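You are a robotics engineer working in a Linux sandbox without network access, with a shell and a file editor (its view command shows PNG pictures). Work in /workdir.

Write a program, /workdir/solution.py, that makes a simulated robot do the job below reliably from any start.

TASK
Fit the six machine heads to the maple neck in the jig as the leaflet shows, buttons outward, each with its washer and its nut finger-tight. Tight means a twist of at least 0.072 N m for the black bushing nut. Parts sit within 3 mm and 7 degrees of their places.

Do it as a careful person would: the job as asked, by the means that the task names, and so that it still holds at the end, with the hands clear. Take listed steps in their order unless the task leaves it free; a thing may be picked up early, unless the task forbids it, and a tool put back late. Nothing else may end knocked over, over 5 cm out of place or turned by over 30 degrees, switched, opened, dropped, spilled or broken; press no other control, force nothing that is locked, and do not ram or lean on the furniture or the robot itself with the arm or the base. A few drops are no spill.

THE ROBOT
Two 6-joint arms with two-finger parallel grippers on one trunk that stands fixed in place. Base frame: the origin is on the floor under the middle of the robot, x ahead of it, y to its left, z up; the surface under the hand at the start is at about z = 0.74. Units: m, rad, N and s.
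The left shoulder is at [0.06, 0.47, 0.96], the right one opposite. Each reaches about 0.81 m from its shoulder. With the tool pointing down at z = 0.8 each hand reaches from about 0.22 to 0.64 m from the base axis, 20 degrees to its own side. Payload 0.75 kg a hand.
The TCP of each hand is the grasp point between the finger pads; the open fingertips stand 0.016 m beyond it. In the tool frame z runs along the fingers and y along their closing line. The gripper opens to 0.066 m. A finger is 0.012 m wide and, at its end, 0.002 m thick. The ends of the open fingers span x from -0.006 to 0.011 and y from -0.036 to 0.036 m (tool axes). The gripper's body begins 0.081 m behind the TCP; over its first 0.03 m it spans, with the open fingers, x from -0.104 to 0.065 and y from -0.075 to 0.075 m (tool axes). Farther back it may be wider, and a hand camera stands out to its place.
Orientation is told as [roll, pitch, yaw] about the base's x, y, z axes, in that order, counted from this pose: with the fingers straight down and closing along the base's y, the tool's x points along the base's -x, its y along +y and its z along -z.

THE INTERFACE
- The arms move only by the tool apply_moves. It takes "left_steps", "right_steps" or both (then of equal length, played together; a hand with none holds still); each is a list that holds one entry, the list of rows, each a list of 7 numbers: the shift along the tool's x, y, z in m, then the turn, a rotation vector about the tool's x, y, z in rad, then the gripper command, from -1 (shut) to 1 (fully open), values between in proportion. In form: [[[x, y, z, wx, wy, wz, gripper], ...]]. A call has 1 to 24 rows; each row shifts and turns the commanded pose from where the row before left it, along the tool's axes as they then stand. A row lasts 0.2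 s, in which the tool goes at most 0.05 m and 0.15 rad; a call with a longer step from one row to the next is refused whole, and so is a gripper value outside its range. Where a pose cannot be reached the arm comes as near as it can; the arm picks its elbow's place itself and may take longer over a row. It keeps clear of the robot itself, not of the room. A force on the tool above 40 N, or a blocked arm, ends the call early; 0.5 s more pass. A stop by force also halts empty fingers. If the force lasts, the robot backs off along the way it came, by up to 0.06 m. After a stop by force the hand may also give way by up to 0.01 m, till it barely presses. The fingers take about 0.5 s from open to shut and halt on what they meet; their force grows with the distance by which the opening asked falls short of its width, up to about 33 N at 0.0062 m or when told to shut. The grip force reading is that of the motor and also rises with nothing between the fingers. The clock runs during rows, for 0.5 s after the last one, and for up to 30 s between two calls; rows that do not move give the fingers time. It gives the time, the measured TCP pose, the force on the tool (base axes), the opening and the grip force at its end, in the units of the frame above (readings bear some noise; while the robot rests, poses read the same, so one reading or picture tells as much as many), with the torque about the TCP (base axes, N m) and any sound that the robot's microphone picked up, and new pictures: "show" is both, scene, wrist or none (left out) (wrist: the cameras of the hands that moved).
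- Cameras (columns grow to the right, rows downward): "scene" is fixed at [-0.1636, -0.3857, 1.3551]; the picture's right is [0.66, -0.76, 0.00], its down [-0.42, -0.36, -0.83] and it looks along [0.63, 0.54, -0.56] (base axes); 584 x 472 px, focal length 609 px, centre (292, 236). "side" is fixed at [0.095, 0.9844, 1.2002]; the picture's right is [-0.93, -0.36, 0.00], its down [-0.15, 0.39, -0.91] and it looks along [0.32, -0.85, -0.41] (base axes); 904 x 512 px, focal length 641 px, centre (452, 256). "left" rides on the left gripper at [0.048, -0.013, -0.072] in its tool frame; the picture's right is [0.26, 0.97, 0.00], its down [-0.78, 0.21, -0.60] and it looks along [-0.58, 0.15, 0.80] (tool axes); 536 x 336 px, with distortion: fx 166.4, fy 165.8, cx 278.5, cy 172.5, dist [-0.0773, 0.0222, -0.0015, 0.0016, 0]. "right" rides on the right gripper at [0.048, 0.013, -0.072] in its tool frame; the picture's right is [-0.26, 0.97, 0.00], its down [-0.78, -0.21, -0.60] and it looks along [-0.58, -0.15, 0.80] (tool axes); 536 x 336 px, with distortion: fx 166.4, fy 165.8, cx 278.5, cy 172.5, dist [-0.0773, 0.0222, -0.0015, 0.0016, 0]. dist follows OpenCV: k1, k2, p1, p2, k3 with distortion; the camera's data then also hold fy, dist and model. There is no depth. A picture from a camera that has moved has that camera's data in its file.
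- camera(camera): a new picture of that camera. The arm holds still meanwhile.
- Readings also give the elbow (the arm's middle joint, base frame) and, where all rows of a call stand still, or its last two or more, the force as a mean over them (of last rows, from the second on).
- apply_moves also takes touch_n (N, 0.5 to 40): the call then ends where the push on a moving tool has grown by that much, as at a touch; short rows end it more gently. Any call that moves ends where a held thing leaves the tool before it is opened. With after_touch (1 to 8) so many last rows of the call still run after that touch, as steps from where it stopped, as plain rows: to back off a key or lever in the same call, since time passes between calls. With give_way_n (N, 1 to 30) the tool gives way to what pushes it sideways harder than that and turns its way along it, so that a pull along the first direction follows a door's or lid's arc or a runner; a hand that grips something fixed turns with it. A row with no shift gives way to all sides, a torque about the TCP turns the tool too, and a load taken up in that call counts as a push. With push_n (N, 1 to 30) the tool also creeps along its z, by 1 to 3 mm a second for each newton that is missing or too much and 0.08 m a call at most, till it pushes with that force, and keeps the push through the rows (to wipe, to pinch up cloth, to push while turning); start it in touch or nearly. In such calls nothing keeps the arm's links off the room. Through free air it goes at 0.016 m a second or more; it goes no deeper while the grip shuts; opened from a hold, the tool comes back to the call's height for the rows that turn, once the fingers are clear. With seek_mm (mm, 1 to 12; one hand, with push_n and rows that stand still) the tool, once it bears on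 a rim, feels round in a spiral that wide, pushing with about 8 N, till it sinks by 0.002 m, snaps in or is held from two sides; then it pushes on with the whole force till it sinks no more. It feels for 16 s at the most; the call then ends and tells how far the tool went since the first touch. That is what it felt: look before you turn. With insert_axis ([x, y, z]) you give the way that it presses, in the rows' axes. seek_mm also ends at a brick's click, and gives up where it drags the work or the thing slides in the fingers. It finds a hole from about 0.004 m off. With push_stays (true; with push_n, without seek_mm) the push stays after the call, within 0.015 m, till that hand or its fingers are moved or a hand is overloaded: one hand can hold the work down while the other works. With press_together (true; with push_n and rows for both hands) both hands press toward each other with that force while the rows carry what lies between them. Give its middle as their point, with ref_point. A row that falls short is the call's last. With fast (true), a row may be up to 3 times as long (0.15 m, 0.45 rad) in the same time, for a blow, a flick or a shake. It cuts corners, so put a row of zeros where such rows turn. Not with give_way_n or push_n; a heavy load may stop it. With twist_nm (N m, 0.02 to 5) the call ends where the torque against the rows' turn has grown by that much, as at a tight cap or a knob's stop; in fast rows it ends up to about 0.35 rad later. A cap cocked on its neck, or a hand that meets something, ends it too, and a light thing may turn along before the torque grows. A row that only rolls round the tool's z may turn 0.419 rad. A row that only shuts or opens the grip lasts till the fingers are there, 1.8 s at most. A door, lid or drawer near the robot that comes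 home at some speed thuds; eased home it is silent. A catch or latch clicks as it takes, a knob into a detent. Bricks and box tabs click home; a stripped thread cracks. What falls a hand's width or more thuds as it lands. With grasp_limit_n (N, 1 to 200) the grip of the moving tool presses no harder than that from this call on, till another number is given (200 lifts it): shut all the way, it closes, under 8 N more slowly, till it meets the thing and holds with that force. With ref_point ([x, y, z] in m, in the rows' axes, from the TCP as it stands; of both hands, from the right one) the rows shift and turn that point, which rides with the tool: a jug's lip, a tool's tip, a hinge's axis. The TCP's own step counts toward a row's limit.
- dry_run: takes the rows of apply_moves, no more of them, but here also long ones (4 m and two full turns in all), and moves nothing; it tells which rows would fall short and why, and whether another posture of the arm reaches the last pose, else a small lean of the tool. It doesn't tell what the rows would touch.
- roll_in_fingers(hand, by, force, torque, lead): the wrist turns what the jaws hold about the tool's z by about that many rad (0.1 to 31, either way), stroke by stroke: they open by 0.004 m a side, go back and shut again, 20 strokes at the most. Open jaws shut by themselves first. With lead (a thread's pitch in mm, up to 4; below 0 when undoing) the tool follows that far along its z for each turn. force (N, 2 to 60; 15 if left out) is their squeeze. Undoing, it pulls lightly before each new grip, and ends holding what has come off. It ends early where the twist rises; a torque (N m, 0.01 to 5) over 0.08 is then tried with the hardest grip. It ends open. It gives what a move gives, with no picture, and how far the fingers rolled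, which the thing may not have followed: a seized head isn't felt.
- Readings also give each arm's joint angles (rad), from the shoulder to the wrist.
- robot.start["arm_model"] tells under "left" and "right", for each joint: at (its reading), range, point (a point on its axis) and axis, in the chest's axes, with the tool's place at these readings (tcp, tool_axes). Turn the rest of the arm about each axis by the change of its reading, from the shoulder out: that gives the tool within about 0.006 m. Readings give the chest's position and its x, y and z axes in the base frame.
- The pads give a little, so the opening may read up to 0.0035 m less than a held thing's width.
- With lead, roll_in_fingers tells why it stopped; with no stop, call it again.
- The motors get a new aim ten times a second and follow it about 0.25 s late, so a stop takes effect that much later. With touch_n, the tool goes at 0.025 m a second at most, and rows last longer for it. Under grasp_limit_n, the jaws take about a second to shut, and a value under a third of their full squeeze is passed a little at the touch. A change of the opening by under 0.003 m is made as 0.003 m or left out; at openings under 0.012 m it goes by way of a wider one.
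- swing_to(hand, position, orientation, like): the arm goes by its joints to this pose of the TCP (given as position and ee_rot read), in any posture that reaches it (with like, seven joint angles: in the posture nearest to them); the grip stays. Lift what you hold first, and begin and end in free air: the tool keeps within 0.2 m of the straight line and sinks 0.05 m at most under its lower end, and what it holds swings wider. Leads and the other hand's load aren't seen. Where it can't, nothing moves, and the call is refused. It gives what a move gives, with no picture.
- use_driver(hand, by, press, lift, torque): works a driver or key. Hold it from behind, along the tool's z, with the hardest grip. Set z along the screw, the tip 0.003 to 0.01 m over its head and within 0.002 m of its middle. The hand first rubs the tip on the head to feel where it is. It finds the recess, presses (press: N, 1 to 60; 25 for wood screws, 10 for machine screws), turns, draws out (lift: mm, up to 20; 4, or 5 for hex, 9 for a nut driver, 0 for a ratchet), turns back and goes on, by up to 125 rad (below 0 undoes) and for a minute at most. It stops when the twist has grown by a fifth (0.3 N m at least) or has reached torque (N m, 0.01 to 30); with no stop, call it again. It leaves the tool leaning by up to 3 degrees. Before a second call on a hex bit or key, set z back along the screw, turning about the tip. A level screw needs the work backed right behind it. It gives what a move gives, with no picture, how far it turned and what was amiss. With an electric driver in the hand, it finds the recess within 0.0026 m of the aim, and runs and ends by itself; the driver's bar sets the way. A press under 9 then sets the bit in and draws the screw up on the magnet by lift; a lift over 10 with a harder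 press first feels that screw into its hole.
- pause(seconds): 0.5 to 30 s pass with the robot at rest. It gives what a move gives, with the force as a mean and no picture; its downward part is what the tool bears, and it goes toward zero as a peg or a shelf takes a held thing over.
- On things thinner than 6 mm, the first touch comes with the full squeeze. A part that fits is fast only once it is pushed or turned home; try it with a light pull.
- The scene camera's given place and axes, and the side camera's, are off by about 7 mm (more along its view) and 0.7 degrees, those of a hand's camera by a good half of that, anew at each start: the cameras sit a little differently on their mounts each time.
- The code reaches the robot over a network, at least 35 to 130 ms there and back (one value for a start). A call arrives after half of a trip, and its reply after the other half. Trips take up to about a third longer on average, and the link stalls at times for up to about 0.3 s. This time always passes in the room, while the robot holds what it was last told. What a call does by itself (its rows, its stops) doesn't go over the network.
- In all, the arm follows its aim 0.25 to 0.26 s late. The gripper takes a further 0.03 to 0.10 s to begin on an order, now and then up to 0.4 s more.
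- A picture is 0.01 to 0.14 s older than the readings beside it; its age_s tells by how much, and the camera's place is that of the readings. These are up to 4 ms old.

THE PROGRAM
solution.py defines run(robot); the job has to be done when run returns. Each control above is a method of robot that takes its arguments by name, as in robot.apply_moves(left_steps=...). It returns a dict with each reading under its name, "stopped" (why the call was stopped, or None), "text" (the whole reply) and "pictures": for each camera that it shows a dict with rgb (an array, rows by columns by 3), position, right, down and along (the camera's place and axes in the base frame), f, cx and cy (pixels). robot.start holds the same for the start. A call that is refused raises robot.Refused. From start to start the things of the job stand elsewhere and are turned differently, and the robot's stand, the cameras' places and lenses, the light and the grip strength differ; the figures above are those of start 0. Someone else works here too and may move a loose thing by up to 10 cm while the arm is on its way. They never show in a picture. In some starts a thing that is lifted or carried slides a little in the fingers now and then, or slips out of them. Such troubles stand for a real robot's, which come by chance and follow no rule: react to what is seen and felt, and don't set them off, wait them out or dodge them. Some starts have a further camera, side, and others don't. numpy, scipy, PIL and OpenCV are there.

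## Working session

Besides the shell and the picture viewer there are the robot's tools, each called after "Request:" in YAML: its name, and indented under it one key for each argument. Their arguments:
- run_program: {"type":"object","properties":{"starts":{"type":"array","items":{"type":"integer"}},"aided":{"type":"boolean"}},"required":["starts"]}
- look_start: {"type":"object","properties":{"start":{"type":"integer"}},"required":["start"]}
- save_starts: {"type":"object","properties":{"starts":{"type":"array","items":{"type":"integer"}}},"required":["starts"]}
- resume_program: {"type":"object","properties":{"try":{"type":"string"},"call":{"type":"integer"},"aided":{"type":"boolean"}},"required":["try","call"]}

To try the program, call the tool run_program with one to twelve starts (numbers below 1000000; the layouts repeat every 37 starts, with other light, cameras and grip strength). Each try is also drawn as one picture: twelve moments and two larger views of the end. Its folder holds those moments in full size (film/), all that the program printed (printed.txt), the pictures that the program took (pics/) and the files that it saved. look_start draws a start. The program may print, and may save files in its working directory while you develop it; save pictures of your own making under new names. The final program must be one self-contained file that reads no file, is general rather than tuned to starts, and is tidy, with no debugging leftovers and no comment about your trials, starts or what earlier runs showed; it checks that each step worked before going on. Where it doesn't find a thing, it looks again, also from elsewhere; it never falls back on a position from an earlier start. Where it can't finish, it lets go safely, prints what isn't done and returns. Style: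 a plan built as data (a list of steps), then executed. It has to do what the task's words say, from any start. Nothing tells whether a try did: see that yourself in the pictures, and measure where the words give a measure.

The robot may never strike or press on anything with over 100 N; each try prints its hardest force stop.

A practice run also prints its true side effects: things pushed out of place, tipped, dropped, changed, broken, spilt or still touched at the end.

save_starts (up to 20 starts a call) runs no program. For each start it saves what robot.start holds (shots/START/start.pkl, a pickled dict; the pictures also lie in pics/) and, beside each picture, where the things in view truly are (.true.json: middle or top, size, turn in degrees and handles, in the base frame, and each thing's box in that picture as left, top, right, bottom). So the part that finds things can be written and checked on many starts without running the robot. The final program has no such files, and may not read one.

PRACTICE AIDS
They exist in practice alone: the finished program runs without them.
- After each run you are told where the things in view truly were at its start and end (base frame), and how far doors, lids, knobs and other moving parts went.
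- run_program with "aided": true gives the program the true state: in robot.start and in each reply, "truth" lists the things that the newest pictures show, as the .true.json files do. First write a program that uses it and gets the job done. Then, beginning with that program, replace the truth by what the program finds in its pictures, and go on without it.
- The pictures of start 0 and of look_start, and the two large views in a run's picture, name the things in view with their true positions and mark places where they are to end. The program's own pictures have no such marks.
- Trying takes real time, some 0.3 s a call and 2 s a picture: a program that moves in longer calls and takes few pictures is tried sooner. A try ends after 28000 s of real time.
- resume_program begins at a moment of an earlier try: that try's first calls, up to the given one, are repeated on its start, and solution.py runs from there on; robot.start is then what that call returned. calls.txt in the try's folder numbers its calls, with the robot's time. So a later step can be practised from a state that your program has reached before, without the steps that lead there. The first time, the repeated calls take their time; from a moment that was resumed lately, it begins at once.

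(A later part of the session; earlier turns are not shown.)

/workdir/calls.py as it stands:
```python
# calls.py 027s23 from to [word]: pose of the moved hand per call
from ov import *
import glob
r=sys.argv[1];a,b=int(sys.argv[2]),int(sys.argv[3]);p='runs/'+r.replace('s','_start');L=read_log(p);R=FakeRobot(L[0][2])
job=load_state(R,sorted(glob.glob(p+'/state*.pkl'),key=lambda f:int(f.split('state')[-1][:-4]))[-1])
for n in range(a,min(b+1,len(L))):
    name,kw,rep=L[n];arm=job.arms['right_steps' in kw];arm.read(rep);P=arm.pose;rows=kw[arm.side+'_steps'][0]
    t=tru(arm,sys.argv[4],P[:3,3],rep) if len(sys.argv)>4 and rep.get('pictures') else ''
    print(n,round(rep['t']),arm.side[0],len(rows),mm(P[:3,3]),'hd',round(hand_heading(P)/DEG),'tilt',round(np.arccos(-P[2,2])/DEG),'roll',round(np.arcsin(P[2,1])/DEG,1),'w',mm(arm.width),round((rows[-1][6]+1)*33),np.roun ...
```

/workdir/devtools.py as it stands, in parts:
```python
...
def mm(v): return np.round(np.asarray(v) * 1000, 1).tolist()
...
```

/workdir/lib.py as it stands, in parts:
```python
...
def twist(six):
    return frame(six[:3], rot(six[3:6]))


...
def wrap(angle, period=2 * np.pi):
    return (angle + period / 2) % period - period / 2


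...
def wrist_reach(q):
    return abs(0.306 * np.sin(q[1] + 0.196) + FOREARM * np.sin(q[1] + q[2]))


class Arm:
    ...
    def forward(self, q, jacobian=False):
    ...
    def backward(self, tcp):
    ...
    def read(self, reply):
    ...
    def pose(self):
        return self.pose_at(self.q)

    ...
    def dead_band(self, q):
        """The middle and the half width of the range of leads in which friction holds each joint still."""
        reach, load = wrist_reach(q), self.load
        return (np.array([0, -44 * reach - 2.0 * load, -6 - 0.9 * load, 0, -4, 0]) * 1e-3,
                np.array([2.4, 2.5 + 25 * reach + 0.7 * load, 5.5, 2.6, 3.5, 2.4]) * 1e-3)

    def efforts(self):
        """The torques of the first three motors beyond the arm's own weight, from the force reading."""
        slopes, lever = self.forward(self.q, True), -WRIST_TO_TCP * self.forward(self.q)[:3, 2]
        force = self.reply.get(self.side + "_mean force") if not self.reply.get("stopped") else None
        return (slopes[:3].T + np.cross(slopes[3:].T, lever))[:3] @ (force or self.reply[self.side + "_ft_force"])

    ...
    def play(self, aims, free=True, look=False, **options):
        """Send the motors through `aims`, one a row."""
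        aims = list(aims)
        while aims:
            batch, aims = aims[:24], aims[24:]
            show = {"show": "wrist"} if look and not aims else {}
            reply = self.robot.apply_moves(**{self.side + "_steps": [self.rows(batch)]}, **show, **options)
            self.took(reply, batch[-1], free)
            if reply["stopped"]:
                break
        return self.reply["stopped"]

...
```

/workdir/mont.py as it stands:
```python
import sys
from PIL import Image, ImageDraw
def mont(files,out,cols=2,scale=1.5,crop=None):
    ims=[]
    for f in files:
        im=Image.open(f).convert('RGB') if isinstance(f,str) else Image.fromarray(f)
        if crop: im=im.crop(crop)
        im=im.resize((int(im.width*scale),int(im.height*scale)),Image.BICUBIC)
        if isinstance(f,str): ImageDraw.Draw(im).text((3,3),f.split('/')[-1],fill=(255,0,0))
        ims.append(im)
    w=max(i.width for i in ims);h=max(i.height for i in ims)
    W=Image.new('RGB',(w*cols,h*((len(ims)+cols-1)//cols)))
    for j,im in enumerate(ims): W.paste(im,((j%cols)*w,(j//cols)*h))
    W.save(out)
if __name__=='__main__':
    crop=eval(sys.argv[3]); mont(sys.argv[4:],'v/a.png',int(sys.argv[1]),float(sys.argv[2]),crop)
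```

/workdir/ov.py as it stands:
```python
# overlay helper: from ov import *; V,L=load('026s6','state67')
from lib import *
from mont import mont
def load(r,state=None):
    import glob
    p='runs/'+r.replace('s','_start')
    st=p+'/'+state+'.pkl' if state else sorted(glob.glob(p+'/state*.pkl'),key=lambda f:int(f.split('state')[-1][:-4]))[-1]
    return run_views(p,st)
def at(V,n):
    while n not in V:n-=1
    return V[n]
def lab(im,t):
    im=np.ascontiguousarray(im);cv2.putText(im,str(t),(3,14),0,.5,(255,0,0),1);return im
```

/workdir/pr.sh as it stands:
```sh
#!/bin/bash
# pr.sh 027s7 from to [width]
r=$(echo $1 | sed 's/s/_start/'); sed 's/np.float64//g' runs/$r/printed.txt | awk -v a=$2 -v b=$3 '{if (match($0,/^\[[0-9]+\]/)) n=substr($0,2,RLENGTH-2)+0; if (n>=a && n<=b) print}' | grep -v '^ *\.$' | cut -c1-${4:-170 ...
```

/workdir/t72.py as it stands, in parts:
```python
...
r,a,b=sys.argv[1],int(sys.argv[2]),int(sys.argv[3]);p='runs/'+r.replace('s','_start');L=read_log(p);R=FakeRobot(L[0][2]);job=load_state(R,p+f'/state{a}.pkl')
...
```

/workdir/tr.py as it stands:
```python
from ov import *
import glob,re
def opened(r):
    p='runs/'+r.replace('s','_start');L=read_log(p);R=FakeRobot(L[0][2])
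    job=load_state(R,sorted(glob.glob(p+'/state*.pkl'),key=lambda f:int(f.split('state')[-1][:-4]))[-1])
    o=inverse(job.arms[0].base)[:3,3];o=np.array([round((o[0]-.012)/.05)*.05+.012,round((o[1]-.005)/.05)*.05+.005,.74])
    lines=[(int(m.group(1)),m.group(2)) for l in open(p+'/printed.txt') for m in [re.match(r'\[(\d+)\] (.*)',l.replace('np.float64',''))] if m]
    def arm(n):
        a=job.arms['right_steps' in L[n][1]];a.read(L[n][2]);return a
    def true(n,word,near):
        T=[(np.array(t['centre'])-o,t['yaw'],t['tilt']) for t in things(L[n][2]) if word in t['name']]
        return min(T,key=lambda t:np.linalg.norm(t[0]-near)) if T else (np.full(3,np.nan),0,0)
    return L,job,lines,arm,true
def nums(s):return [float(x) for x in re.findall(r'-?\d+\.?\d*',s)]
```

```bash
cd /workdir; python3 calls.py 028s22 783 808; ./pr.sh 028s22 830 900 200 | head -30; ./pr.sh 028s22 1240 1310 200 | head -50
```

```text
783 1498 r 11 [23.3, -42.0, 44.8] hd 15 tilt 18 roll 0.3 w 13.2 0 [-0.2 -0.2  1.1]    
784 1499 r 1 [21.9, -38.6, 45.0] hd 15 tilt 18 roll 0.1 w 23.0 23 [-0.  -0.4  0.1]    
785 1502 r 11 [22.8, -39.1, 47.9] hd 75 tilt 18 roll -0.2 w 23.0 23 [ 0.2 -1.1  0.7]    
786 1503 r 1 [22.6, -41.0, 40.9] hd 75 tilt 18 roll -0.3 w 23.0 23 [-0.5  0.8 -0.7]    
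787 1504 r 1 [20.9, -40.5, 42.0] hd 75 tilt 18 roll 0.2 w 23.0 23 [0.4 1.2 1. ]    
788 1505 r 1 [23.0, -39.9, 46.6] hd 75 tilt 18 roll -0.3 w 23.0 23 [0.3 0.6 0.9]    
789 1505 r 1 [22.8, -40.2, 43.1] hd 75 tilt 18 roll -0.3 w 23.0 23 [ 0.2  1.3 -0.3]    
790 1506 r 1 [22.7, -40.3, 42.6] hd 75 tilt 18 roll -0.3 w 13.2 0 [-0.1  0.5 -0.6]    
791 1509 r 11 [22.4, -42.0, 45.2] hd 15 tilt 18 roll 0.2 w 13.2 0 [-0.1  0.5  1.3]    
792 1510 r 1 [21.6, -40.4, 45.8] hd 15 tilt 18 roll -0.1 w 23.3 23 [-0.1 -0.2  0.6]    
793 1512 r 11 [22.4, -39.1, 50.2] hd 75 tilt 18 roll -0.4 w 23.3 23 [ 0.3 -1.2  0.7]    
794 1513 r 1 [24.6, -38.7, 47.2] hd 75 tilt 19 roll -0.8 w 23.3 23 [-0.6 -0.4 -0.7]    
795 1514 r 1 [22.8, -40.1, 44.7] hd 75 tilt 18 roll -0.6 w 23.3 23 [-0.1  1.3 -0.1]    
796 1515 r 1 [22.5, -40.2, 44.3] hd 75 tilt 18 roll -0.6 w 13.2 0 [-0.1  0.3 -1. ]    
797 1518 r 11 [22.5, -42.0, 45.4] hd 15 tilt 18 roll -0.1 w 13.2 0 [-0.7  0.5  1.6]    
798 1519 r 1 [23.3, -39.8, 49.8] hd 15 tilt 18 roll 0.1 w 23.3 23 [-0.2 -0.9  0.9]    
799 1522 r 11 [22.6, -39.8, 49.5] hd 75 tilt 18 roll -0.2 w 23.3 23 [ 0.4 -1.2  0.7]    
800 1522 r 1 [21.7, -40.6, 42.0] hd 75 tilt 18 roll -0.1 w 23.3 23 [ 0.   1.2 -0.5]    
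801 1523 r 1 [22.2, -39.9, 47.1] hd 75 tilt 18 roll -0.1 w 23.3 23 [-0.1  1.3 -0.1]    
802 1524 r 1 [21.7, -40.8, 40.8] hd 75 tilt 18 roll -0.2 w 23.3 23 [ 0.3  0.7 -1.2]    
803 1525 r 1 [23.7, -39.5, 50.2] hd 75 tilt 18 roll -0.5 w 23.3 23 [-0.2 -0.   0.7]    
804 1526 r 1 [23.6, -39.3, 50.3] hd 75 tilt 18 roll -0.6 w 4.8 0 [ 0.1 -0.4  0.5]    
805 1528 r 11 [25.0, -41.0, 50.2] hd 15 tilt 19 roll 0.3 w 4.8 0 [-0.6 -1.3  0.7]    
806 1529 r 1 [22.8, -39.3, 50.3] hd 15 tilt 18 roll 0.1 w 22.8 23 [-0.4 -1.3  0.6]    
807 1530 r 3 [23.8, -37.9, 82.3] hd 15 tilt 19 roll 0.4 w 22.8 23 [0.1 3.5 1.5]    
808 1531 r 2 [23.9, -37.4, 82.9] hd 15 tilt 19 roll 0.4 w 22.8 23 [-0.1  3.2  1.4] P   
[834]   5.66 0 60 [0.3, 0.0, 1.3] [0.3, 0.0, 1.3] [0.1, 0.2, 1.3] [13.2] [13.2, 13.2, 13.2, 13.2] 0.08  ([-166.6, 206.7, 3.7], 29.0, 0)
[845]   5.83 0 60 [-0.4, 1.0, 0.9] [-0.4, 1.0, 0.9] [0.5, 0.5, 0.9] [13.2] [13.0, 13.0, 13.0, 13.0] 0.02  ([-166.6, 206.7, 3.7], 29.0, 0)
[856]   6.00 0 60 [0.4, 0.1, 0.8] [0.4, 0.1, 0.8] [0.3, 0.3, 1.3] [13.0] [13.2, 13.2, 13.2, 13.2] 0.08  ([-166.6, 206.7, 3.7], 29.0, 0)
[870]   6.16 0 60 [-0.7, 2.4, 1.3] [-1.0, 0.6, -0.4] [-0.4, 0.2, -0.6] [13.2] [13.2, 13.2, 13.4, 14.2] 0.3  ([-166.6, 206.7, 3.7], 29.0, 0)
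[873]   on post nut [-0.3, 0.2, 40.3] 28 0.73 ([-166.6, 206.7, 3.7], 29.0, 0)
[873]   on post nut [0.3, -0.2, 46.6] -3 0.34 ([-166.6, 206.7, 3.7], 29.0, 0)
[873] == start nut 2 1613 real 1861
[873] carry nut 2.4 left 24 0 -15 [-76.0, 82.2, 0.3] [22.0, 0.0, 40.0]
[878]   hover [-0.4, -0.2, -0.0] 0.95 1.0 ([-166.6, 206.7, 3.7], 29.0, 0)
[884]   touch [-0.2, 0.1, 0.7] [ 0.1 -4.4 -1.8]
[884]   near [-0.1, -0.1, -0.0] 1.0
[885]   gripped 13.4 [3.5, -0.2, 1.4] [3.1, 1.6, 1.3]
[889]   in hand [0.4, 0.1, 0.1] [ 0.  0. -0.] 1.0 13.4 [23.1, 2.1, 76.0] ([-166.6, 206.7, 3.7], 29.0, 0)
[897]   over [-0.6, 0.5, 54.4] [ 0.2 -1.5  0.5] ([-166.6, 206.7, 3.7], 29.0, 0)
[1241]   4.46 0 120 [-1.4, 0.9, -0.4] [-0.2, -0.1, 0.4] [-1.0, -0.8, 0.1] [13.2] [13.2] 0.1  ([-13.5, 1.7, 45.7], 45.0, 1)
[1246]   4.79 0 120 [0.5, -2.0, 4.0] [0.7, -0.5, 1.0] [-1.2, -0.4, -0.9] [13.2] [13.2] 0.12  ([-13.5, 1.7, 45.7], -74.0, 0)
[1252]   5.12 0 120 [-0.6, -2.2, 4.2] [-0.3, -0.2, -1.4] [-1.0, 0.2, -1.1] [13.2] [13.2] 0.08  ([-13.5, 1.7, 45.7], 165.0, 0)
[1264]   5.46 0 120 [0.1, -1.2, 3.4] [-0.1, -0.5, 0.9] [-1.2, -0.0, 0.9] [13.2] [13.2, 13.2, 13.2, 13.2] 0.14  ([-14.5, 1.7, 45.7], 46.0, 1)
[1287]   5.79 0 120 [-0.4, -1.2, 4.8] [1.3, -0.6, 5.1] [-0.8, -1.3, 6.1] [4.8] [4.8, 4.6, 4.6, 4.8] 0.11  ([-13.5, 1.7, 44.7], 45.0, 0)
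[1290]   on post nut [0.1, 0.1, 40.6] 16 0.81 ([-13.5, 1.7, 44.7], 45.0, 0)
[1290]   on post nut [0.0, -0.4, 46.5] 18 0.33 ([-13.5, 1.7, 44.7], 45.0, 0)
tighten nut 5: the nut is not tight on its washer
[1290] == recover 2394 real 2885
[1290] == start nut 5 2394 real 2885
[1290] == tighten nut 5 2394 real 2885
[1290] strokes 2.2 left 120.0 30 15
```

```bash
cd /workdir; ./pr.sh 028s23 1100 1330 200 | cut -c1-150| head -70
```

```text
[1101]   2.65 0 45 [-0.9, -1.9, -0.5] [-0.2, -0.2, 0.1] [-1.1, -0.8, -0.0] [14.3] [13.2] 0.06  ([16.2, -40.6, 43.1], 121.0, 0)
[1105]   2.77 30 45 [1.0, -0.4, 0.9] [1.0, -0.4, 0.9] [0.2, -0.6, 1.0] [14.3] [13.2] -0.04  ([16.2, -40.6, 43.1], 121.0, 0)
[1110]   2.81 0 45 [-0.8, -2.1, -0.4] [-0.6, -1.3, -0.5] [-0.6, -0.8, -0.3] [14.3] [13.2] 0.04  ([16.2, -40.6, 43.1], 121.0, 0)
[1115]   2.94 0 45 [-1.0, -1.8, -0.3] [0.7, -0.0, 0.7] [-0.8, -1.0, 0.2] [14.6] [13.2] 0.06  ([16.2, -40.6, 43.1], 121.0, 0)
[1119]   3.06 15 45 [-0.8, 0.1, 1.4] [-0.8, 0.1, 1.4] [-0.4, -0.1, 1.3] [14.9] [14.9] 0.04  ([16.2, -40.6, 43.1], 121.0, 0)
[1126]   3.15 0 45 [-1.3, -2.2, -0.3] [-0.6, -0.1, -1.3] [0.0, -0.5, -0.2] [14.3] [13.2] 0.03  ([16.2, -40.6, 43.1], 121.0, 0)
[1131]   3.27 30 45 [1.6, 0.6, 5.5] [-1.0, -0.7, 0.8] [-0.3, -0.4, 0.1] [14.3] [13.2] -0.01  ([16.2, -40.6, 43.1], 121.0, 0)
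[1138]   3.31 0 45 [2.2, -0.9, 4.3] [-0.0, -1.0, -1.2] [-0.5, -0.6, -1.4] [14.3] [13.2] 0.04  ([16.2, -40.6, 43.1], 121.0, 0)
[1142]   3.44 0 45 [-0.1, -1.4, -0.8] [-0.1, -1.4, -0.8] [-0.5, -0.8, -0.8] [14.3] [13.2] -0.05  ([16.2, -40.6, 43.1], 121.0, 0)
[1146]   3.56 15 45 [0.3, -0.4, 0.4] [0.3, -0.4, 0.4] [0.1, -0.5, 0.5] [14.9] [14.9] 0.04  ([16.2, -40.6, 43.1], 121.0, 0)
[1153]   3.65 0 45 [-0.3, -1.7, -1.0] [0.8, 0.1, 0.1] [0.2, -0.7, 0.2] [13.2] [13.2] 0.03  ([16.2, -40.6, 43.1], 121.0, 0)
[1157]   3.77 30 45 [-0.2, -0.2, 1.4] [-0.2, -0.2, 1.4] [-0.7, -0.1, 1.5] [14.3] [13.0] 0.05  ([16.2, -40.6, 43.1], 121.0, 0)
[1165]   3.81 0 45 [-1.3, -1.8, -0.9] [-1.6, 0.0, -1.5] [-1.1, -0.4, -1.1] [14.3] [14.3] 0.02  ([16.2, -40.6, 43.1], 121.0, 0)
[1171]   3.94 0 45 [0.5, -0.5, 2.1] [0.2, 0.3, 1.0] [0.6, -0.2, 0.9] [14.9] [14.9] 0.05  ([16.2, -40.6, 43.1], 121.0, 0)
[1176]   4.06 15 45 [0.5, -1.1, 2.2] [0.4, 0.5, 1.3] [-0.2, -0.5, -0.8] [13.2] [13.2] 0.02  ([16.2, -40.6, 43.1], 121.0, 0)
[1180]   4.15 0 45 [0.8, 0.0, 1.3] [0.8, 0.0, 1.3] [-0.3, -0.0, 1.9] [13.0] [13.0] 0.04  ([16.2, -40.6, 43.1], 121.0, 0)
[1188]   4.27 30 45 [1.7, 1.4, 3.7] [0.8, 0.3, 1.3] [0.1, 0.0, 1.4] [13.0] [13.0] 0.06  ([16.2, -40.6, 43.1], 121.0, 0)
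[1192]   4.31 0 45 [0.4, -1.4, -0.2] [0.4, -1.4, -0.2] [-0.5, 0.1, -0.1] [13.2] [13.2] 0.06  ([16.2, -40.6, 43.1], 121.0, 0)
[1196]   4.44 0 45 [-0.4, -0.6, 0.9] [-0.4, -0.6, 0.9] [-0.8, -0.3, 1.0] [13.0] [13.0] 0.07  ([16.2, -40.6, 43.1], 121.0, 0)
[1203]   4.56 15 45 [-0.1, 0.4, 2.4] [0.3, 0.6, 1.3] [0.1, -0.5, 1.1] [14.9] [14.9] 0.03  ([16.2, -40.6, 43.1], 121.0, 0)
[1211]   4.65 0 45 [-1.3, -0.8, 0.1] [-1.6, -1.3, -2.8] [-1.2, -0.4, -2.4] [14.3] [13.2] 0.03  ([16.2, -40.6, 43.1], 121.0, 0)
[1215]   4.77 30 45 [0.6, 0.6, 1.4] [0.6, 0.6, 1.4] [0.2, -0.4, 1.8] [12.7] [12.7] 0.06  ([16.2, -40.6, 43.1], 121.0, 0)
[1219]   4.81 0 45 [0.3, -0.4, 1.4] [0.3, -0.4, 1.4] [-0.4, 0.1, 1.5] [13.0] [13.0] 0.04  ([16.2, -40.6, 43.1], 121.0, 0)
[1223]   4.94 0 45 [-0.2, -0.8, 0.1] [-0.2, -0.8, 0.1] [-1.6, -0.1, 0.2] [13.2] [13.2] 0.04  ([16.2, -40.6, 43.1], 121.0, 0)
[1230]   5.06 15 45 [0.2, -0.4, 2.3] [0.9, 0.8, 1.5] [-0.3, 0.0, 1.0] [14.9] [13.0] 0.05  ([16.2, -40.6, 43.1], 121.0, 0)
[1234]   5.15 0 45 [-0.4, -0.7, 0.4] [-0.4, -0.7, 0.4] [-1.0, 0.2, 0.5] [13.0] [13.0] -0.01  ([16.2, -40.6, 43.1], 121.0, 0)
[1238]   5.27 30 45 [0.4, 0.9, 1.3] [0.4, 0.9, 1.3] [-0.5, -0.2, 1.9] [13.0] [13.0] 0.07  ([16.2, -40.6, 43.1], 121.0, 0)
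[1242]   5.31 0 45 [-0.5, 0.0, -0.0] [-0.5, 0.0, -0.0] [-1.0, -0.1, -0.1] [13.0] [13.0] 0.07  ([16.2, -40.6, 43.1], 121.0, 0)
[1247]   5.44 0 45 [-1.4, 0.8, 0.1] [0.2, -0.7, -0.0] [-0.3, -0.0, 0.5] [13.2] [13.2] 0.06  ([16.2, -40.6, 43.1], 121.0, 0)
[1252]   5.56 15 45 [-0.3, 0.7, 1.8] [-0.5, 0.0, -1.1] [-2.0, -0.4, -2.7] [14.9] [14.9] 0.09  ([16.2, -40.6, 43.1], 121.0, 0)
[1261]   5.65 0 45 [-0.0, -0.3, 1.4] [-0.0, -0.3, 1.4] [-0.4, 0.1, 1.4] [13.0] [13.0, 13.0, 13.0, 13.0] 0.0  ([16.2, -40.6, 43.1], 121.0, 0)
[1270]   5.77 30 45 [0.3, 1.3, 2.8] [-0.1, -0.6, -0.9] [-1.5, -0.6, -0.9] [13.0] [13.0, 13.0] 0.01  ([16.2, -40.6, 43.1], 121.0, 0)
[1279]   5.81 0 45 [-0.3, -0.3, -0.1] [-0.3, -0.3, -0.1] [-0.5, -0.0, 0.0] [13.2] [13.2, 13.0, 13.0, 13.0] 0.1  ([16.2, -40.6, 43.1], 121.0, 0)
[1289]   5.94 0 45 [-0.6, -1.4, 0.2] [-1.3, -0.6, 0.5] [1.8, 0.7, 3.6] [13.2] [13.2, 4.6, 4.6, 4.6] 0.11  ([16.2, -40.6, 43.1], 121.0, 0)
[1297]   6.06 15 45 [2.0, -0.6, 0.2] [0.3, 0.1, -0.1] [2.0, 0.6, 4.0] [13.0] [13.0, 13.0, 4.6, 4.6] 0.1  ([16.2, -40.6, 43.1], 121.0, 0)
[1306]   6.15 0 45 [0.1, -0.4, 0.3] [0.1, -0.4, 0.3] [1.5, 0.4, 3.6] [4.6] [4.6, 4.6, 4.6, 4.6] 0.11  ([16.2, -40.6, 43.1], 121.0, 0)
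[1309]   on post nut [-0.4, 0.3, 40.3] 41 0.68 ([16.2, -40.6, 43.1], 121.0, 0)
[1309]   on post nut [0.5, 0.1, 46.5] 27 0.45 ([16.2, -40.6, 43.1], 121.0, 0)
tighten nut 3: the nut is not tight on its washer
[1309] == recover 2472 real 2781
[1309] == start nut 3 2472 real 2781
[1309] == tighten nut 3 2472 real 2781
[1309] strokes 3.6 right 45.0 30 60
[1319]   6.27 30 45 [-2.4, 0.6, 1.3] [-1.7, -1.1, -2.9] [-2.2, -0.2, -1.2] [13.5] [13.5, 13.5] 0.31  ([15.2, -40.6, 44.1], 121.0, 1)
```

```bash
cd /workdir; cat ov.py | head -30; cat t72.py; cat > t76.py <<'E'
# friction by start and arm: efforts after free sliding vs. the dead band model
from tr import *
for r in sys.argv[1:]:
    L,job,lines,arm,true=opened(r)
    data={0:[],1:[]};last={}
    for n in range(1,len(L)):
        name,kw,rep=L[n]
        if name!='apply_moves':continue
        k=int('right_steps' in kw);a=job.arms[k];a.read(L[n-1][2]);q0=a.q.copy();a.read(rep)
        rows=kw[a.side+'_steps'][0]
        if rep['stopped'] or len(rows)>2 or 30e-3<a.width<.06:continue
        P=a.pose
        if P[2,3]<0.003:continue
        data[k].append(np.r_[a.q[:3]-q0[:3],a.efforts(),wrist_reach(a.q),a.q[1]+a.q[2],a.width,rows[-1][6]])
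    for k in (0,1):
        D=np.array(data[k])
        if len(D)<10:continue
        out=[]
        for j in range(3):
            for s in (1,-1):
                m=(D[:,j]*s>0.003)
                if m.sum()>3:
                    fr=np.array([2.4+0*D[:,6],2.5+25*D[:,6],5.5+0*D[:,6]])[j]*.165
                    out.append(f"J{j+1}{'+-'[s<0]} {np.median(D[m,3+j]/fr[m]):5.2f}±{np.subtract(*np.percentile(D[m,3+j]/fr[m],[84,16]))/2:.2f}")
                else:out.append(' '*14)
        print(r,'lr'[k],len(D),round(np.median(D[:,6]),2),' '.join(out))
E
python3 t76.py 028s3 028s6 028s7 028s9 028s11 028s17 028s22 028s23 028s25 028s27 028s31 028s36
```

```text
# overlay helper: from ov import *; V,L=load('026s6','state67')
from lib import *
from mont import mont
def load(r,state=None):
    import glob
    p='runs/'+r.replace('s','_start')
    st=p+'/'+state+'.pkl' if state else sorted(glob.glob(p+'/state*.pkl'),key=lambda f:int(f.split('state')[-1][:-4]))[-1]
    return run_views(p,st)
def at(V,n):
    while n not in V:n-=1
    return V[n]
def lab(im,t):
    im=np.ascontiguousarray(im);cv2.putText(im,str(t),(3,14),0,.5,(255,0,0),1);return im
"""cumulative command vs efforts"""
from lib import *
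r,a,b=sys.argv[1],int(sys.argv[2]),int(sys.argv[3]);p='runs/'+r.replace('s','_start');L=read_log(p);R=FakeRobot(L[0][2]);job=load_state(R,p+f'/state{a}.pkl')
side='left' if 'left_steps' in L[a+3][1] else 'right';arm=job.arms[side=='right'];arm.read(L[a][2]);cmd=arm.forward(arm.q+arm.lead)
for n in range(a+1,b+1):
    name,kw,rep=L[n]
    if side+'_steps' not in kw:continue
    for row in kw[side+'_steps'][0]:cmd=cmd@twist(np.array(row[:6]))
    before=arm.q;arm.read(rep);aim=arm.backward(cmd);lead=wrap(aim-arm.q);d,f=arm.dead_band(arm.q)
    J=arm.forward(arm.q,True);F=np.array(rep.get(side+'_mean force') or rep[side+'_ft_force']);tau=J.T@np.r_[F,rep[side+'_torque']]
    print(n,len(kw[side+'_steps'][0]),'w',round(arm.width*1e3),'lead-droop',np.round((lead-d)*1e3).astype(int),'eff',np.round(-arm.efforts()/.165).astype(int),'full',np.round(-tau/STIFFNESS*1e3).astype(int),'moved',np.round((arm.q-before)*1e3).astype(int),mm(arm.pose[:3,3]))
028s3 l 76 0.57                               J2+ -0.59±0.11 J2-  1.24±0.63 J3+ -0.04±0.90 J3-  0.82±0.59
028s3 r 75 0.57                J1- -0.03±0.32 J2+ -0.54±0.12 J2-  1.01±0.09 J3+ -0.74±0.27 J3-  1.63±0.26
028s6 l 57 0.55                J1-  0.22±0.44 J2+ -0.56±0.13 J2-  1.02±0.17 J3+ -1.02±1.12 J3-  0.78±0.18
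028s6 r 164 0.57                J1- -0.12±0.39 J2+ -0.60±0.13 J2-  1.15±0.13 J3+ -0.68±0.66 J3-  0.56±0.69
028s7 l 56 0.58                               J2+ -0.66±0.15 J2-  1.04±0.06 J3+ -1.05±0.93 J3-  0.83±1.36
028s7 r 65 0.57                J1- -0.06±0.46 J2+ -0.64±0.15 J2-  1.02±0.17 J3+ -0.66±0.23 J3-  0.40±0.32
028s9 l 715 0.58 J1+ -0.10±0.24 J1-  0.66±0.69 J2+ -0.54±0.16 J2-  1.07±0.19 J3+ -0.70±0.64 J3-  0.70±0.63
028s9 r 16 0.57                                              J2-  1.17±0.10                              
028s11 l 41 0.47                J1-  0.38±0.30 J2+ -0.60±0.13 J2-  1.05±0.16 J3+ -0.75±0.43               
028s11 r 87 0.57                J1-  0.35±0.50 J2+ -0.55±0.12 J2-  1.06±0.14 J3+ -0.71±0.21 J3-  0.95±1.11
028s17 l 74 0.57                               J2+ -0.55±0.13 J2-  1.17±0.09 J3+ -0.92±0.48 J3-  0.81±1.61
028s17 r 183 0.57                J1-  0.27±0.34 J2+ -0.60±0.15 J2-  1.08±0.16 J3+ -0.77±0.87 J3-  0.98±0.47
028s22 l 463 0.58 J1+ -1.01±0.56 J1-  0.69±0.61 J2+ -0.52±0.16 J2-  1.03±0.18 J3+ -0.70±0.55 J3-  0.79±0.70
028s22 r 255 0.59 J1+ -0.62±0.57 J1-  0.07±0.27 J2+ -0.45±0.18 J2-  1.07±0.16 J3+ -0.47±0.57 J3-  0.73±0.42
028s23 l 61 0.57                J1-  0.06±0.51 J2+ -0.63±0.17 J2-  0.86±1.20 J3+ -0.87±1.71 J3-  0.76±0.71
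028s23 r 1612 0.58 J1+ -0.84±0.74 J1-  0.34±0.46 J2+ -0.57±0.23 J2-  1.08±0.23 J3+ -0.61±0.55 J3-  0.83±0.51
028s25 l 538 0.58 J1+ -0.41±0.31 J1-  0.96±0.77 J2+ -0.59±0.18 J2-  1.14±0.15 J3+ -0.55±0.72 J3-  0.74±0.61
028s25 r 397 0.58 J1+ -0.51±0.80 J1-  0.32±0.39 J2+ -0.59±0.23 J2-  1.05±0.20 J3+ -0.67±0.51 J3-  0.66±0.53
028s27 l 165 0.57                J1-  0.39±0.39 J2+ -0.66±0.14 J2-  1.15±0.25 J3+ -0.87±0.90 J3-  1.12±0.55
028s27 r 59 0.57                J1-  0.52±0.57 J2+ -0.61±0.12 J2-  1.11±0.11 J3+ -0.27±0.66 J3-  1.05±0.52
028s31 l 75 0.58                               J2+ -0.56±0.15 J2-  1.16±0.36 J3+ -0.86±0.50 J3-  0.78±0.64
028s31 r 21 0.53                J1-  0.39±0.48                J2-  1.03±0.09 J3+ -0.88±0.07 J3-  1.06±0.53
028s36 l 158 0.57 J1+  0.80±0.17 J1-  0.34±0.40 J2+ -0.68±0.15 J2-  1.03±0.45 J3+ -0.94±0.58 J3-  0.92±2.14
028s36 r 91 0.57                J1-  0.26±0.59 J2+ -0.70±0.16 J2-  1.12±0.15 J3+ -0.87±0.24 J3-  1.08±0.73
```

```bash
cd /workdir; cat > t77.py <<'E'
# commanded joint step vs. moved step per call: t77.py run a b
from tr import *
r,a0,b0=sys.argv[1],int(sys.argv[2]),int(sys.argv[3])
L,job,lines,arm,true=opened(r)
for n in range(a0,b0+1):
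    name,kw,rep=L[n]
    k=int('right_steps' in kw);a=job.arms[k];a.read(L[n-1][2]);q0=a.q.copy();e0=a.efforts()
    aim0=q0+a.dead_band(q0)[0]-np.r_[e0/165,0,0,0];cmd=a.forward(aim0)
    for row in kw[a.side+'_steps'][0]:cmd=cmd@twist(np.array(row[:6]))
    d=wrap(a.backward(cmd)-aim0);a.read(rep)
    print(n,len(kw[a.side+'_steps'][0]),'cmd',np.round(d*1e3).astype(int),'moved',np.round((a.q-q0)*1e3).astype(int),'eff',np.round(a.efforts()/.165).astype(int),mm(a.pose[:3,3]),'q',np.round(a.q[:3],2))
E
python3 t77.py 028s22 783 806
```

```text
783 11 cmd [ 106    2   12 -379  -15 1274] moved [ 102  -16   29 -368  -21 1269] eff [-1 -1  7] [23.3, -42.0, 44.8] q [0.8 1.1 0.7]
784 1 cmd [0 0 0 0 0 0] moved [  8   2  -2 -11  -4  12] eff [ 0 -2  1] [21.9, -38.6, 45.0] q [0.8 1.1 0.7]
785 11 cmd [ -110    13   -26   388    25 -1287] moved [ -109    14   -39   378    38 -1281] eff [ 1 -6  4] [22.8, -39.1, 47.9] q [0.7 1.1 0.7]
786 1 cmd [  3 -12  18 -10 -13   5] moved [  0   2  19  -3 -19   0] eff [-3  5 -4] [22.6, -41.0, 40.9] q [0.7 1.1 0.7]
787 1 cmd [  0   0 -18   6  14   0] moved [ 0 -2  0  7  7  0] eff [2 7 6] [20.9, -40.5, 42.0] q [0.7 1.1 0.7]
788 1 cmd [ 0  0 -1 -6 -1 -2] moved [  0   0 -15  -6   9  -2] eff [2 4 6] [23.0, -39.9, 46.6] q [0.7 1.1 0.7]
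789 1 cmd [  0   0  14   5 -10   1] moved [  0   1  10   1 -12  -1] eff [ 1  8 -2] [22.8, -40.2, 43.1] q [0.7 1.1 0.7]
790 1 cmd [0 0 0 0 0 0] moved [ 0  0  2  1 -2  1] eff [ 0  3 -4] [22.7, -40.3, 42.6] q [0.7 1.1 0.7]
791 11 cmd [ 107   -2   10 -381  -12 1279] moved [ 102  -22   34 -366  -21 1268] eff [-1  3  8] [22.4, -42.0, 45.2] q [0.8 1.1 0.7]
792 1 cmd [0 0 0 0 0 0] moved [  6   1  -2 -10   0   7] eff [ 0 -1  3] [21.6, -40.4, 45.8] q [0.8 1.1 0.7]
793 11 cmd [ -110    16   -32   387    31 -1286] moved [ -107     7   -27   379    24 -1274] eff [ 2 -7  4] [22.4, -39.1, 50.2] q [0.7 1.1 0.7]
794 1 cmd [  3  -8  19 -11 -22   4] moved [ -1   4   4  -2 -18   1] eff [-4 -2 -4] [24.6, -38.7, 47.2] q [0.7 1.1 0.7]
795 1 cmd [  0 -14  20   3  -2  -2] moved [ 0  0  8 -1  2 -3] eff [-1  8 -1] [22.8, -40.1, 44.7] q [0.7 1.1 0.7]
796 1 cmd [0 0 0 0 0 0] moved [ 0  0  2  1 -1  0] eff [-1  2 -6] [22.5, -40.2, 44.3] q [0.7 1.1 0.7]
797 11 cmd [ 106    8  -12 -377    2 1280] moved [ 104   -8   10 -373   -2 1272] eff [-4  3 10] [22.5, -42.0, 45.4] q [0.8 1.1 0.7]
798 1 cmd [0 0 0 0 0 0] moved [  1   0 -14   1   7  -1] eff [-1 -5  5] [23.3, -39.8, 49.8] q [0.8 1.1 0.7]
799 11 cmd [ -110    18   -34   384    32 -1280] moved [ -106    13   -25   373    26 -1269] eff [ 2 -7  4] [22.6, -39.8, 49.5] q [0.7 1.1 0.7]
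800 1 cmd [  2 -17  29  -5 -23   2] moved [  0   2  21   2 -22  -2] eff [ 0  7 -3] [21.7, -40.6, 42.0] q [0.7 1.1 0.7]
801 1 cmd [  0   0 -17  -3  10   1] moved [  0  -2 -14   0  15   0] eff [-1  8 -1] [22.2, -39.9, 47.1] q [0.7 1.1 0.7]
802 1 cmd [  0   0  17   2 -14  -2] moved [  0  -2  27   1 -28  -1] eff [ 2  4 -7] [21.7, -40.8, 40.8] q [0.7 1.1 0.7]
803 1 cmd [  0  -2 -12  -2   7   2] moved [  0  -3 -26  -3  24   0] eff [-2  0  4] [23.7, -39.5, 50.2] q [0.7 1.1 0.7]
804 1 cmd [0 0 0 0 0 0] moved [ 1  0  0 -2  0 -1] eff [ 1 -3  3] [23.6, -39.3, 50.3] q [0.7 1.1 0.7]
805 11 cmd [ 107    5   12 -377  -12 1277] moved [ 102  -19   38 -371  -35 1270] eff [-4 -8  4] [25.0, -41.0, 50.2] q [0.8 1.1 0.7]
806 1 cmd [0 0 0 0 0 0] moved [  5   6 -14  -2  15   3] eff [-3 -8  4] [22.8, -39.3, 50.3] q [0.8 1.1 0.7]
```

```bash
cd /workdir; cat src/d_parts.py
```

```text
# ------------------------------------------------------------------------------------------ the small parts

Piece = namedtuple("Piece", "corners tone hole", defaults=(None, False))
Kind = namedtuple("Kind", "name pieces period radius height")
SIGN = {"black": -1, "white": 1, "steel": 1, "maple": 1, "mirror": 0}


def prism(outline, *heights):
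    return np.array([[x, y, z] for z in heights for x, y in outline]) * MM


def ring(radius, count=16):
    return [radius * along(angle)[:2] for angle in np.arange(count) * 2 * np.pi / count]


def rounded(x0, x1, half, radius):
    return [[(x0 + x1) / 2 + np.sign(x) * ((x1 - x0) / 2 - radius) + x, np.sign(y) * (half - radius) + y]
            for x, y in np.array(ring(radius, 12)) @ rot_z(15 * DEG)[:2, :2]]


def head_pieces(sunk=0.4, metal="steel"):
    return [Piece(prism(rounded(-10, 14, 10, 2.5), sunk, 11.8), "black"),
            Piece(prism(rounded(26.6, 42, 10.7, 7), 7.5, 9.9), "white"),
            Piece(prism([[14, -2], [14, 2], [27, -2], [27, 2]], 6.7, 10.7)),
            Piece(prism(ring(4.5), 12, 35.5), metal),
            Piece(prism(ring(3.0), 35.5, 46.5))]


BUTTON = np.array([34.3, 0, 8.7]) * MM
HEAD = Kind("machine head", head_pieces(), 2 * np.pi, 17 * MM, 47 * MM)
HEAD_ON_PLATE, HEAD_IN_POCKET = (HEAD._replace(pieces=head_pieces(sunk, None)) for sunk in (0.4, 3.9))
EMPTY_POCKET = Kind("pocket", [Piece(prism([[x, y] for x in (-10.5, 14.5) for y in (-10.5, 10.5)], 4), "black")], np.pi, 16 * MM, 0.0)
WASHER = Kind("washer", [Piece(prism(ring(8.7, 30), 1.6), "mirror"), Piece(prism(ring(4.9, 20), 1.6), "mirror", True)], 0, 9 * MM, 2 * MM)
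NUT = Kind("nut", [Piece(prism(ring(8.08, 6), 0, 7), "black")], np.pi / 3, 8.1 * MM, 7 * MM)
HINT_HEIGHTS = {HEAD.name: 8 * MM, WASHER.name: 1 * MM, NUT.name: 3.5 * MM}
RAIL_TOP, WASHER_SEAT = 8 * MM, 38 * MM
FLOORS = (0.0, RAIL_TOP, PLATE_TOP, WASHER_SEAT)


@dataclass(eq=False)
class Part:
    """A part's frame has its origin on its axis and underside; a head's x points to its button."""
    kind: Kind
    pose: np.ndarray
    quality: float = 0.0
    floor: float = 0.0              # the height of what it lies on

    @property
    def place(self):
        return self.pose[:3, 3]

    @property
    def yaw(self):
        return heading_of(self.pose[:, 0])

    @property
    def leans(self):
        return self.pose[2, 2] < np.cos(15 * DEG)


def outlines(view, pieces, pose, hidden_by=()):
    """For each piece with a tone: the points of its visible silhouette, their pixels and the normals there."""
    corners = [apply(pose, piece.corners) for piece in pieces] + list(hidden_by)
    flat = [view.project(points) for points in corners]
    hulls = [cv2.convexHull(pixels.astype(np.float32), returnPoints=False).ravel() for pixels in flat]
    covers = [pixels[hull].astype(np.float32) for pixels, hull in zip(flat, hulls)]
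    hollow = [piece.hole for piece in pieces] + [False] * len(hidden_by)
    for index, piece in enumerate(pieces):
        if piece.tone is None:
            continue
        hull = hulls[index]
        sides = flat[index][np.roll(hull, -1)] - flat[index][hull]
        ends = np.r_[0, np.cumsum(np.linalg.norm(sides, axis=1) + 1e-9)]
        spots = np.linspace(0, ends[-1], int(np.clip(ends[-1] / 2, 12, 60)), endpoint=False)
        side = np.searchsorted(ends, spots, "right") - 1
        share = ((spots - ends[side]) / np.diff(ends)[side])[:, None]
        points = piece.corners[hull][side] * (1 - share) + piece.corners[np.roll(hull, -1)][side] * share
        normals = unit(np.c_[sides[side, 1], -sides[side, 0]] + 1e-12) * (-1 if piece.hole else 1)
        pixels, shown = view.project(apply(pose, points)), view.sees(apply(pose, points))
        for other, cover in enumerate(covers):
            if other != index and not hollow[other] and not (piece.hole and other < len(pieces)):
                shown &= np.array([cv2.pointPolygonTest(cover, pixel, True) for pixel in pixels.tolist()]) < -1.5
        if shown.any():
            yield piece.tone, points[shown], pixels[shown], normals[shown]


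def contrast(tone, inside, outside):
    if not SIGN[tone]:
        return np.nan_to_num(np.linalg.norm((inside - outside) / (inside + outside + 1e-9), axis=-1))
    return np.nan_to_num(SIGN[tone] * (inside - outside) / (inside + outside + 1e-9))


def likeness(view, part, hidden_by):
    """How sharply the picture changes across the part's silhouette."""
    changes = [contrast(tone, *(sample(view.tones[tone], pixels + way * normals) for way in (-0.8, 0.8)))
               for tone, _, pixels, normals in outlines(view, part.kind.pieces, part.pose, hidden_by)]
    return np.mean([np.tanh(change / 0.07).mean() for change in changes] or [0.0])


def seek(view, part, radius, yaws=(0.0,), hidden_by=()):
    """Slide and turn the part's silhouette over the picture; gives the best contrast and the pose for it."""
    steps = np.arange(-radius, radius + 1e-9, max(MM, radius / 12))
    shifts = np.array([[x, y, 0] for x in steps for y in steps if np.hypot(x, y) <= radius + 1e-9])
    slides = (view.project(part.place + shifts) - view.project(part.place))[:, None]
    best = (-1.0, part.pose)
    for yaw in yaws:
        pose, scores = frame(part.place, rot_z(yaw) @ part.pose[:3, :3]), []
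        for tone, _, pixels, normals in outlines(view, part.kind.pieces, pose, hidden_by):
            inside, outside = (sample(view.tones[tone], pixels + way * normals + slides) for way in (-1.3, 1.8))
            scores.append(np.tanh(contrast(tone, inside, outside) / 0.2))
        if scores:
            score = np.hstack(scores).sum(1) / max(12, sum(each.shape[1] for each in scores))
            best = max(best, (score.max(), shifted(pose, shifts[score.argmax()])), key=lambda each: each[0])
    return best


ON_BENCH = np.r_[5 * MM, 5 * MM, 0.5 * MM, 0.002, 0.002, 0.2]
SURE = 0.75                 # the share of a silhouette that has to fit


def fit_part(views, part, spread, spans=(3, 2, 1.5, 1), hidden_by=(), axes=np.eye(3), trace=outlines):
    """The part's pose from its silhouettes. `spread` is the doubt of each shift and turn along `axes`."""
    def posed(x):
        return frame(part.place + axes @ x[:3], rot(axes @ x[3:6]) @ part.pose[:3, :3])

    values, spread = np.zeros(6 + len(SIGN)), np.r_[spread, [0.25] * len(SIGN)]
    for span in spans:
        marks, expected = [], 0
        for view in views:
            for tone, points, pixels, normals in trace(view, part.kind.pieces, posed(values), hidden_by):
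                found, inside, outside, sound = edges(view.tones[tone], pixels, normals, span, SIGN[tone])
                sound &= contrast(tone, inside, outside) > 0.07
                marks.append((view, points[sound], found[sound], normals[sound], 6 + list(SIGN).index(tone)))
                expected += len(points)
        if sum(len(mark[1]) for mark in marks) < 8:
            return Part(part.kind, part.pose, 0.0, part.floor)

        def misses(x):
            pose = posed(x)
            return np.concatenate([np.sum((view.project(apply(pose, points)) - found) * normals, 1) + x[bias]
                                   for view, points, found, normals, bias in marks])

        values, _ = refine(misses, values, (0 * values, spread), max(0.5, span / 3), rounds=2)
    return Part(part.kind, posed(values), np.sum(np.abs(misses(values)) < 0.7) / max(expected, 14), part.floor)


def hints(view, xs, ys, keen):
    """Spots in the stretch of bench `xs` by `ys` that look like a nut, a washer or a head's button."""
    step, ys = xs[1] - xs[0], ys[np.abs(ys - view.pose[1, 3]) < 0.28]
    if len(ys) < 20:
        return
    grid = np.stack(np.meshgrid(xs, ys, [0.0], indexing="ij"), -1)[:, :, 0]
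    rays = grid - view.pose[:3, 3]
    usable = (view.from_above(view.clear, xs, ys, 0.0) > 0) & (unit(rays)[..., 2] < -0.55) & (np.linalg.norm(rays, axis=-1) < 0.33)
    usable = cv2.erode((usable & (rays @ view.pose[:3, 2] > 0.02)).astype(np.uint8), np.ones((17, 17), np.uint8))

    def around(tone, height, radius):
        flat = cv2.GaussianBlur(view.from_above(view.tones[tone], xs, ys, height * MM), (0, 0), 0.7 * MM / step)
        return np.array([np.roll(flat, np.round(offset * MM / step).astype(int), (0, 1)) for offset in ring(radius, 12)])

    def standing_out(tone, inside, outside):
        return np.sort(contrast(tone, inside, outside), 0)[slice(4, 10) if keen else slice(2, 7)].mean(0)

    metal, surround = around("steel", 1, 7), around("steel", 4, 13)
    wood = np.median(surround, 0) < 0.87
    colourless = contrast("steel", around("steel", 8, 4.5).mean(0), np.median(surround, 0)) > 0.06
    for kind, least, score in [(NUT, 0.2, standing_out("black", around("black", 3.5, 5.5), around("black", 3.5, 13))),
                               (WASHER, 0.06, standing_out("steel", metal, np.maximum(surround, around("steel", 1, 1)))),
                               (HEAD, 0.18, standing_out("white", around("white", 8, 4.5), around("white", 8, 15)) * colourless)]:
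        score = score * usable * wood
        for i, j in np.argwhere((score > least) & (score == cv2.dilate(score, np.ones((13, 13), np.uint8)))):
            yield score[i, j], kind, np.array([xs[i], ys[j], 0.0])


def good_views(views, place, count=3):
    """The views that have `place` close by, from above and clear of the fingers."""
    def merit(view):
        ray = view.pose[:3, 3] - place
        return ray[2] / (ray @ ray)
    around = place + prism(ring(11, 6), 4)
    return sorted((view for view in views if view.sees(around).all() and merit(view) > 1.6), key=merit, reverse=True)[:count]


def sight_line(view, point, height):
    """The places, one on each level that parts may lie on, over which the line of sight to `point` passes at `height`."""
    ray = view.pose[:3, 3] - point
    return [point + ray * (floor + height - point[2]) / ray[2] - height * UP for floor in FLOORS]


def confirm(views, part, spread):
    """Fit the part to all views; its quality is that in the two views that show it best, each allowed its own small error."""
    part = fit_part(views, part, spread)
    qualities = sorted(fit_part([view], part, np.r_[[MM] * 3, [0.02] * 3], (2, 1.5, 1)).quality for view in views)
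    return Part(part.kind, part.pose, np.mean(qualities[-2:]), part.floor)


def best_of(guesses, spread, radius):
    """The best fit from the most promising `guesses`, each of which is a part with the views that show it."""
    sought = sorted(((*seek(views[0], part, radius), views, part) for views, part in guesses), key=lambda each: -each[0])
    parts = [confirm(views, Part(part.kind, pose, floor=part.floor), spread) for score, pose, views, part in sought[:1 + len(guesses) // 12] if score > 0.3]
    return max(parts, key=lambda part: part.quality, default=Part(WASHER, np.eye(4)))


def identify(views, kind, place):
    """The part of this kind, standing upright, that best explains the hint at `place`."""
    if kind is HEAD:
        guesses = [frame(place - rot_z(yaw) @ (BUTTON * [1, 0, 0]), rot_z(yaw)) for yaw in np.arange(0, 360, 10) * DEG]
    else:
        guesses = [frame(place, rot_z(yaw)) for yaw in ((0.0, 0.35, 0.7) if kind is NUT else (0.0,))]
    return best_of([(views, Part(kind, pose, floor=place[2])) for pose in guesses], ON_BENCH * [1, 1, 3, 1, 1, 1], 4 * MM)


def leaning_washer(views, place):
    """The washer that best fits near `place` with its rim on the ground and its back against something."""
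    def facing(pose):
        return [view for view in views if unit(view.pose[:3, 3] - place) @ pose[:3, 2] > 0.45]

    poses = [frame(place + 8.7 * MM * np.sin(angle) * UP, rot(angle * along(way))) for angle in np.radians([20, 35, 50, 65]) for way in np.arange(12) * np.pi / 6]
    guesses = [(facing(pose)[:3], Part(WASHER, pose, floor=place[2])) for pose in poses if len(facing(pose)) > 1]
    part = best_of(guesses, np.r_[4 * MM, 4 * MM, 1.5 * MM, 0.2, 0.2, 0.01], 6 * MM)
    grounded = abs(apply(part.pose, WASHER.pieces[0].corners * [1, 1, 0])[:, 2].min() - place[2]) < 2.5 * MM
    return part if grounded and len(facing(part.pose)) > 1 else Part(WASHER, part.pose)


def find_parts(views, xs, ys, ground, keen):
    """All heads, washers and nuts that the views show in the stretch of bench `xs` by `ys`; a `keen` search follows fainter hints."""
    def untried(what, place, count=3):
        fresh = not any(what == other and np.linalg.norm(place - known) < 6 * MM for other, known in tried)
        tried.extend([(what, place)] * fresh)
        return good_views(views, place, count) if fresh else []

    tried, parts = [], []
    found = sorted(((*hint, view) for view in views for hint in hints(view, xs, ys, keen)), key=lambda hint: -hint[0])
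    for _, kind, spot, view in found:
        for place in sight_line(view, spot + HINT_HEIGHTS[kind.name] * UP, HINT_HEIGHTS[kind.name]):
            if ground.bears(place) and (seen_by := untried(kind.name, place)):
                parts.append(identify(seen_by, kind, place))
    for _, kind, spot, view in found:
        for place in sight_line(view, spot + MM * UP, 6 * MM) if kind is WASHER else []:
            taken = any(part.quality > 0.9 and covers(part, place) for part in parts)
            if ground.props(place) and not taken and (seen_by := untried("leaning", place, 6)):
                parts.append(leaning_washer(seen_by, place))
    return distinct(part for part in parts if part.quality > SURE)


def covers(part, place):
    spots = [(part.place, 0.8 * part.kind.radius)] + [(apply(part.pose, BUTTON), 8 * MM)] * (part.kind is HEAD)
    return any(np.hypot(*(place - spot)[:2]) < radius + 4 * MM for spot, radius in spots)


def distinct(parts):
    """The best of each group of sightings that lay claim to the same place."""
    kept = []
    for part in sorted(parts, key=lambda part: (part.kind is not HEAD, 0.05 * part.leans - part.quality)):
        if not any(covers(other, part.place) or other.kind is part.kind is HEAD and covers(other, apply(part.pose, BUTTON)) for other in kept):
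            kept.append(part)
    return kept


def finger_blocks(view):
    return [apply(view.tips, finger_corners(view.width, side, 0.04)) for side in (-1, 1)]


def hand_heading(pose):
    return heading_of(np.cross(pose[:3, 1], UP))


def in_fingers(view, kind, held):
    """The part as the view shows it between the fingertips, where it may lie farther in or out than its pose `held`."""
    fingers, axes, pose = finger_blocks(view), rot_z(hand_heading(view.tips)), view.tips @ held
    slides = np.arange(-1, 1.01, 1 / 16) * (4 * MM if kind is WASHER else 6 * MM)
    slid = max((shifted(pose, slide * axes[:, 0]) for slide in slides), key=lambda pose: likeness(view, Part(kind, pose), fingers))
    if kind is WASHER:
        return fit_part([view], Part(kind, slid), np.r_[MM, 0.3 * MM, 0.1 * MM, 0.02, 0.05, 0.01], (1.5, 1), fingers, axes)
    spread = np.r_[1.5 * MM, 0.15 * MM, 0.3 * MM, 0.02, 0.03, 0.03]
    near, far = (fit_part([view], Part(kind, start), spread, hidden_by=fingers, axes=axes) for start in (pose, slid))
    return far if far.quality > near.quality + 0.12 else near
```

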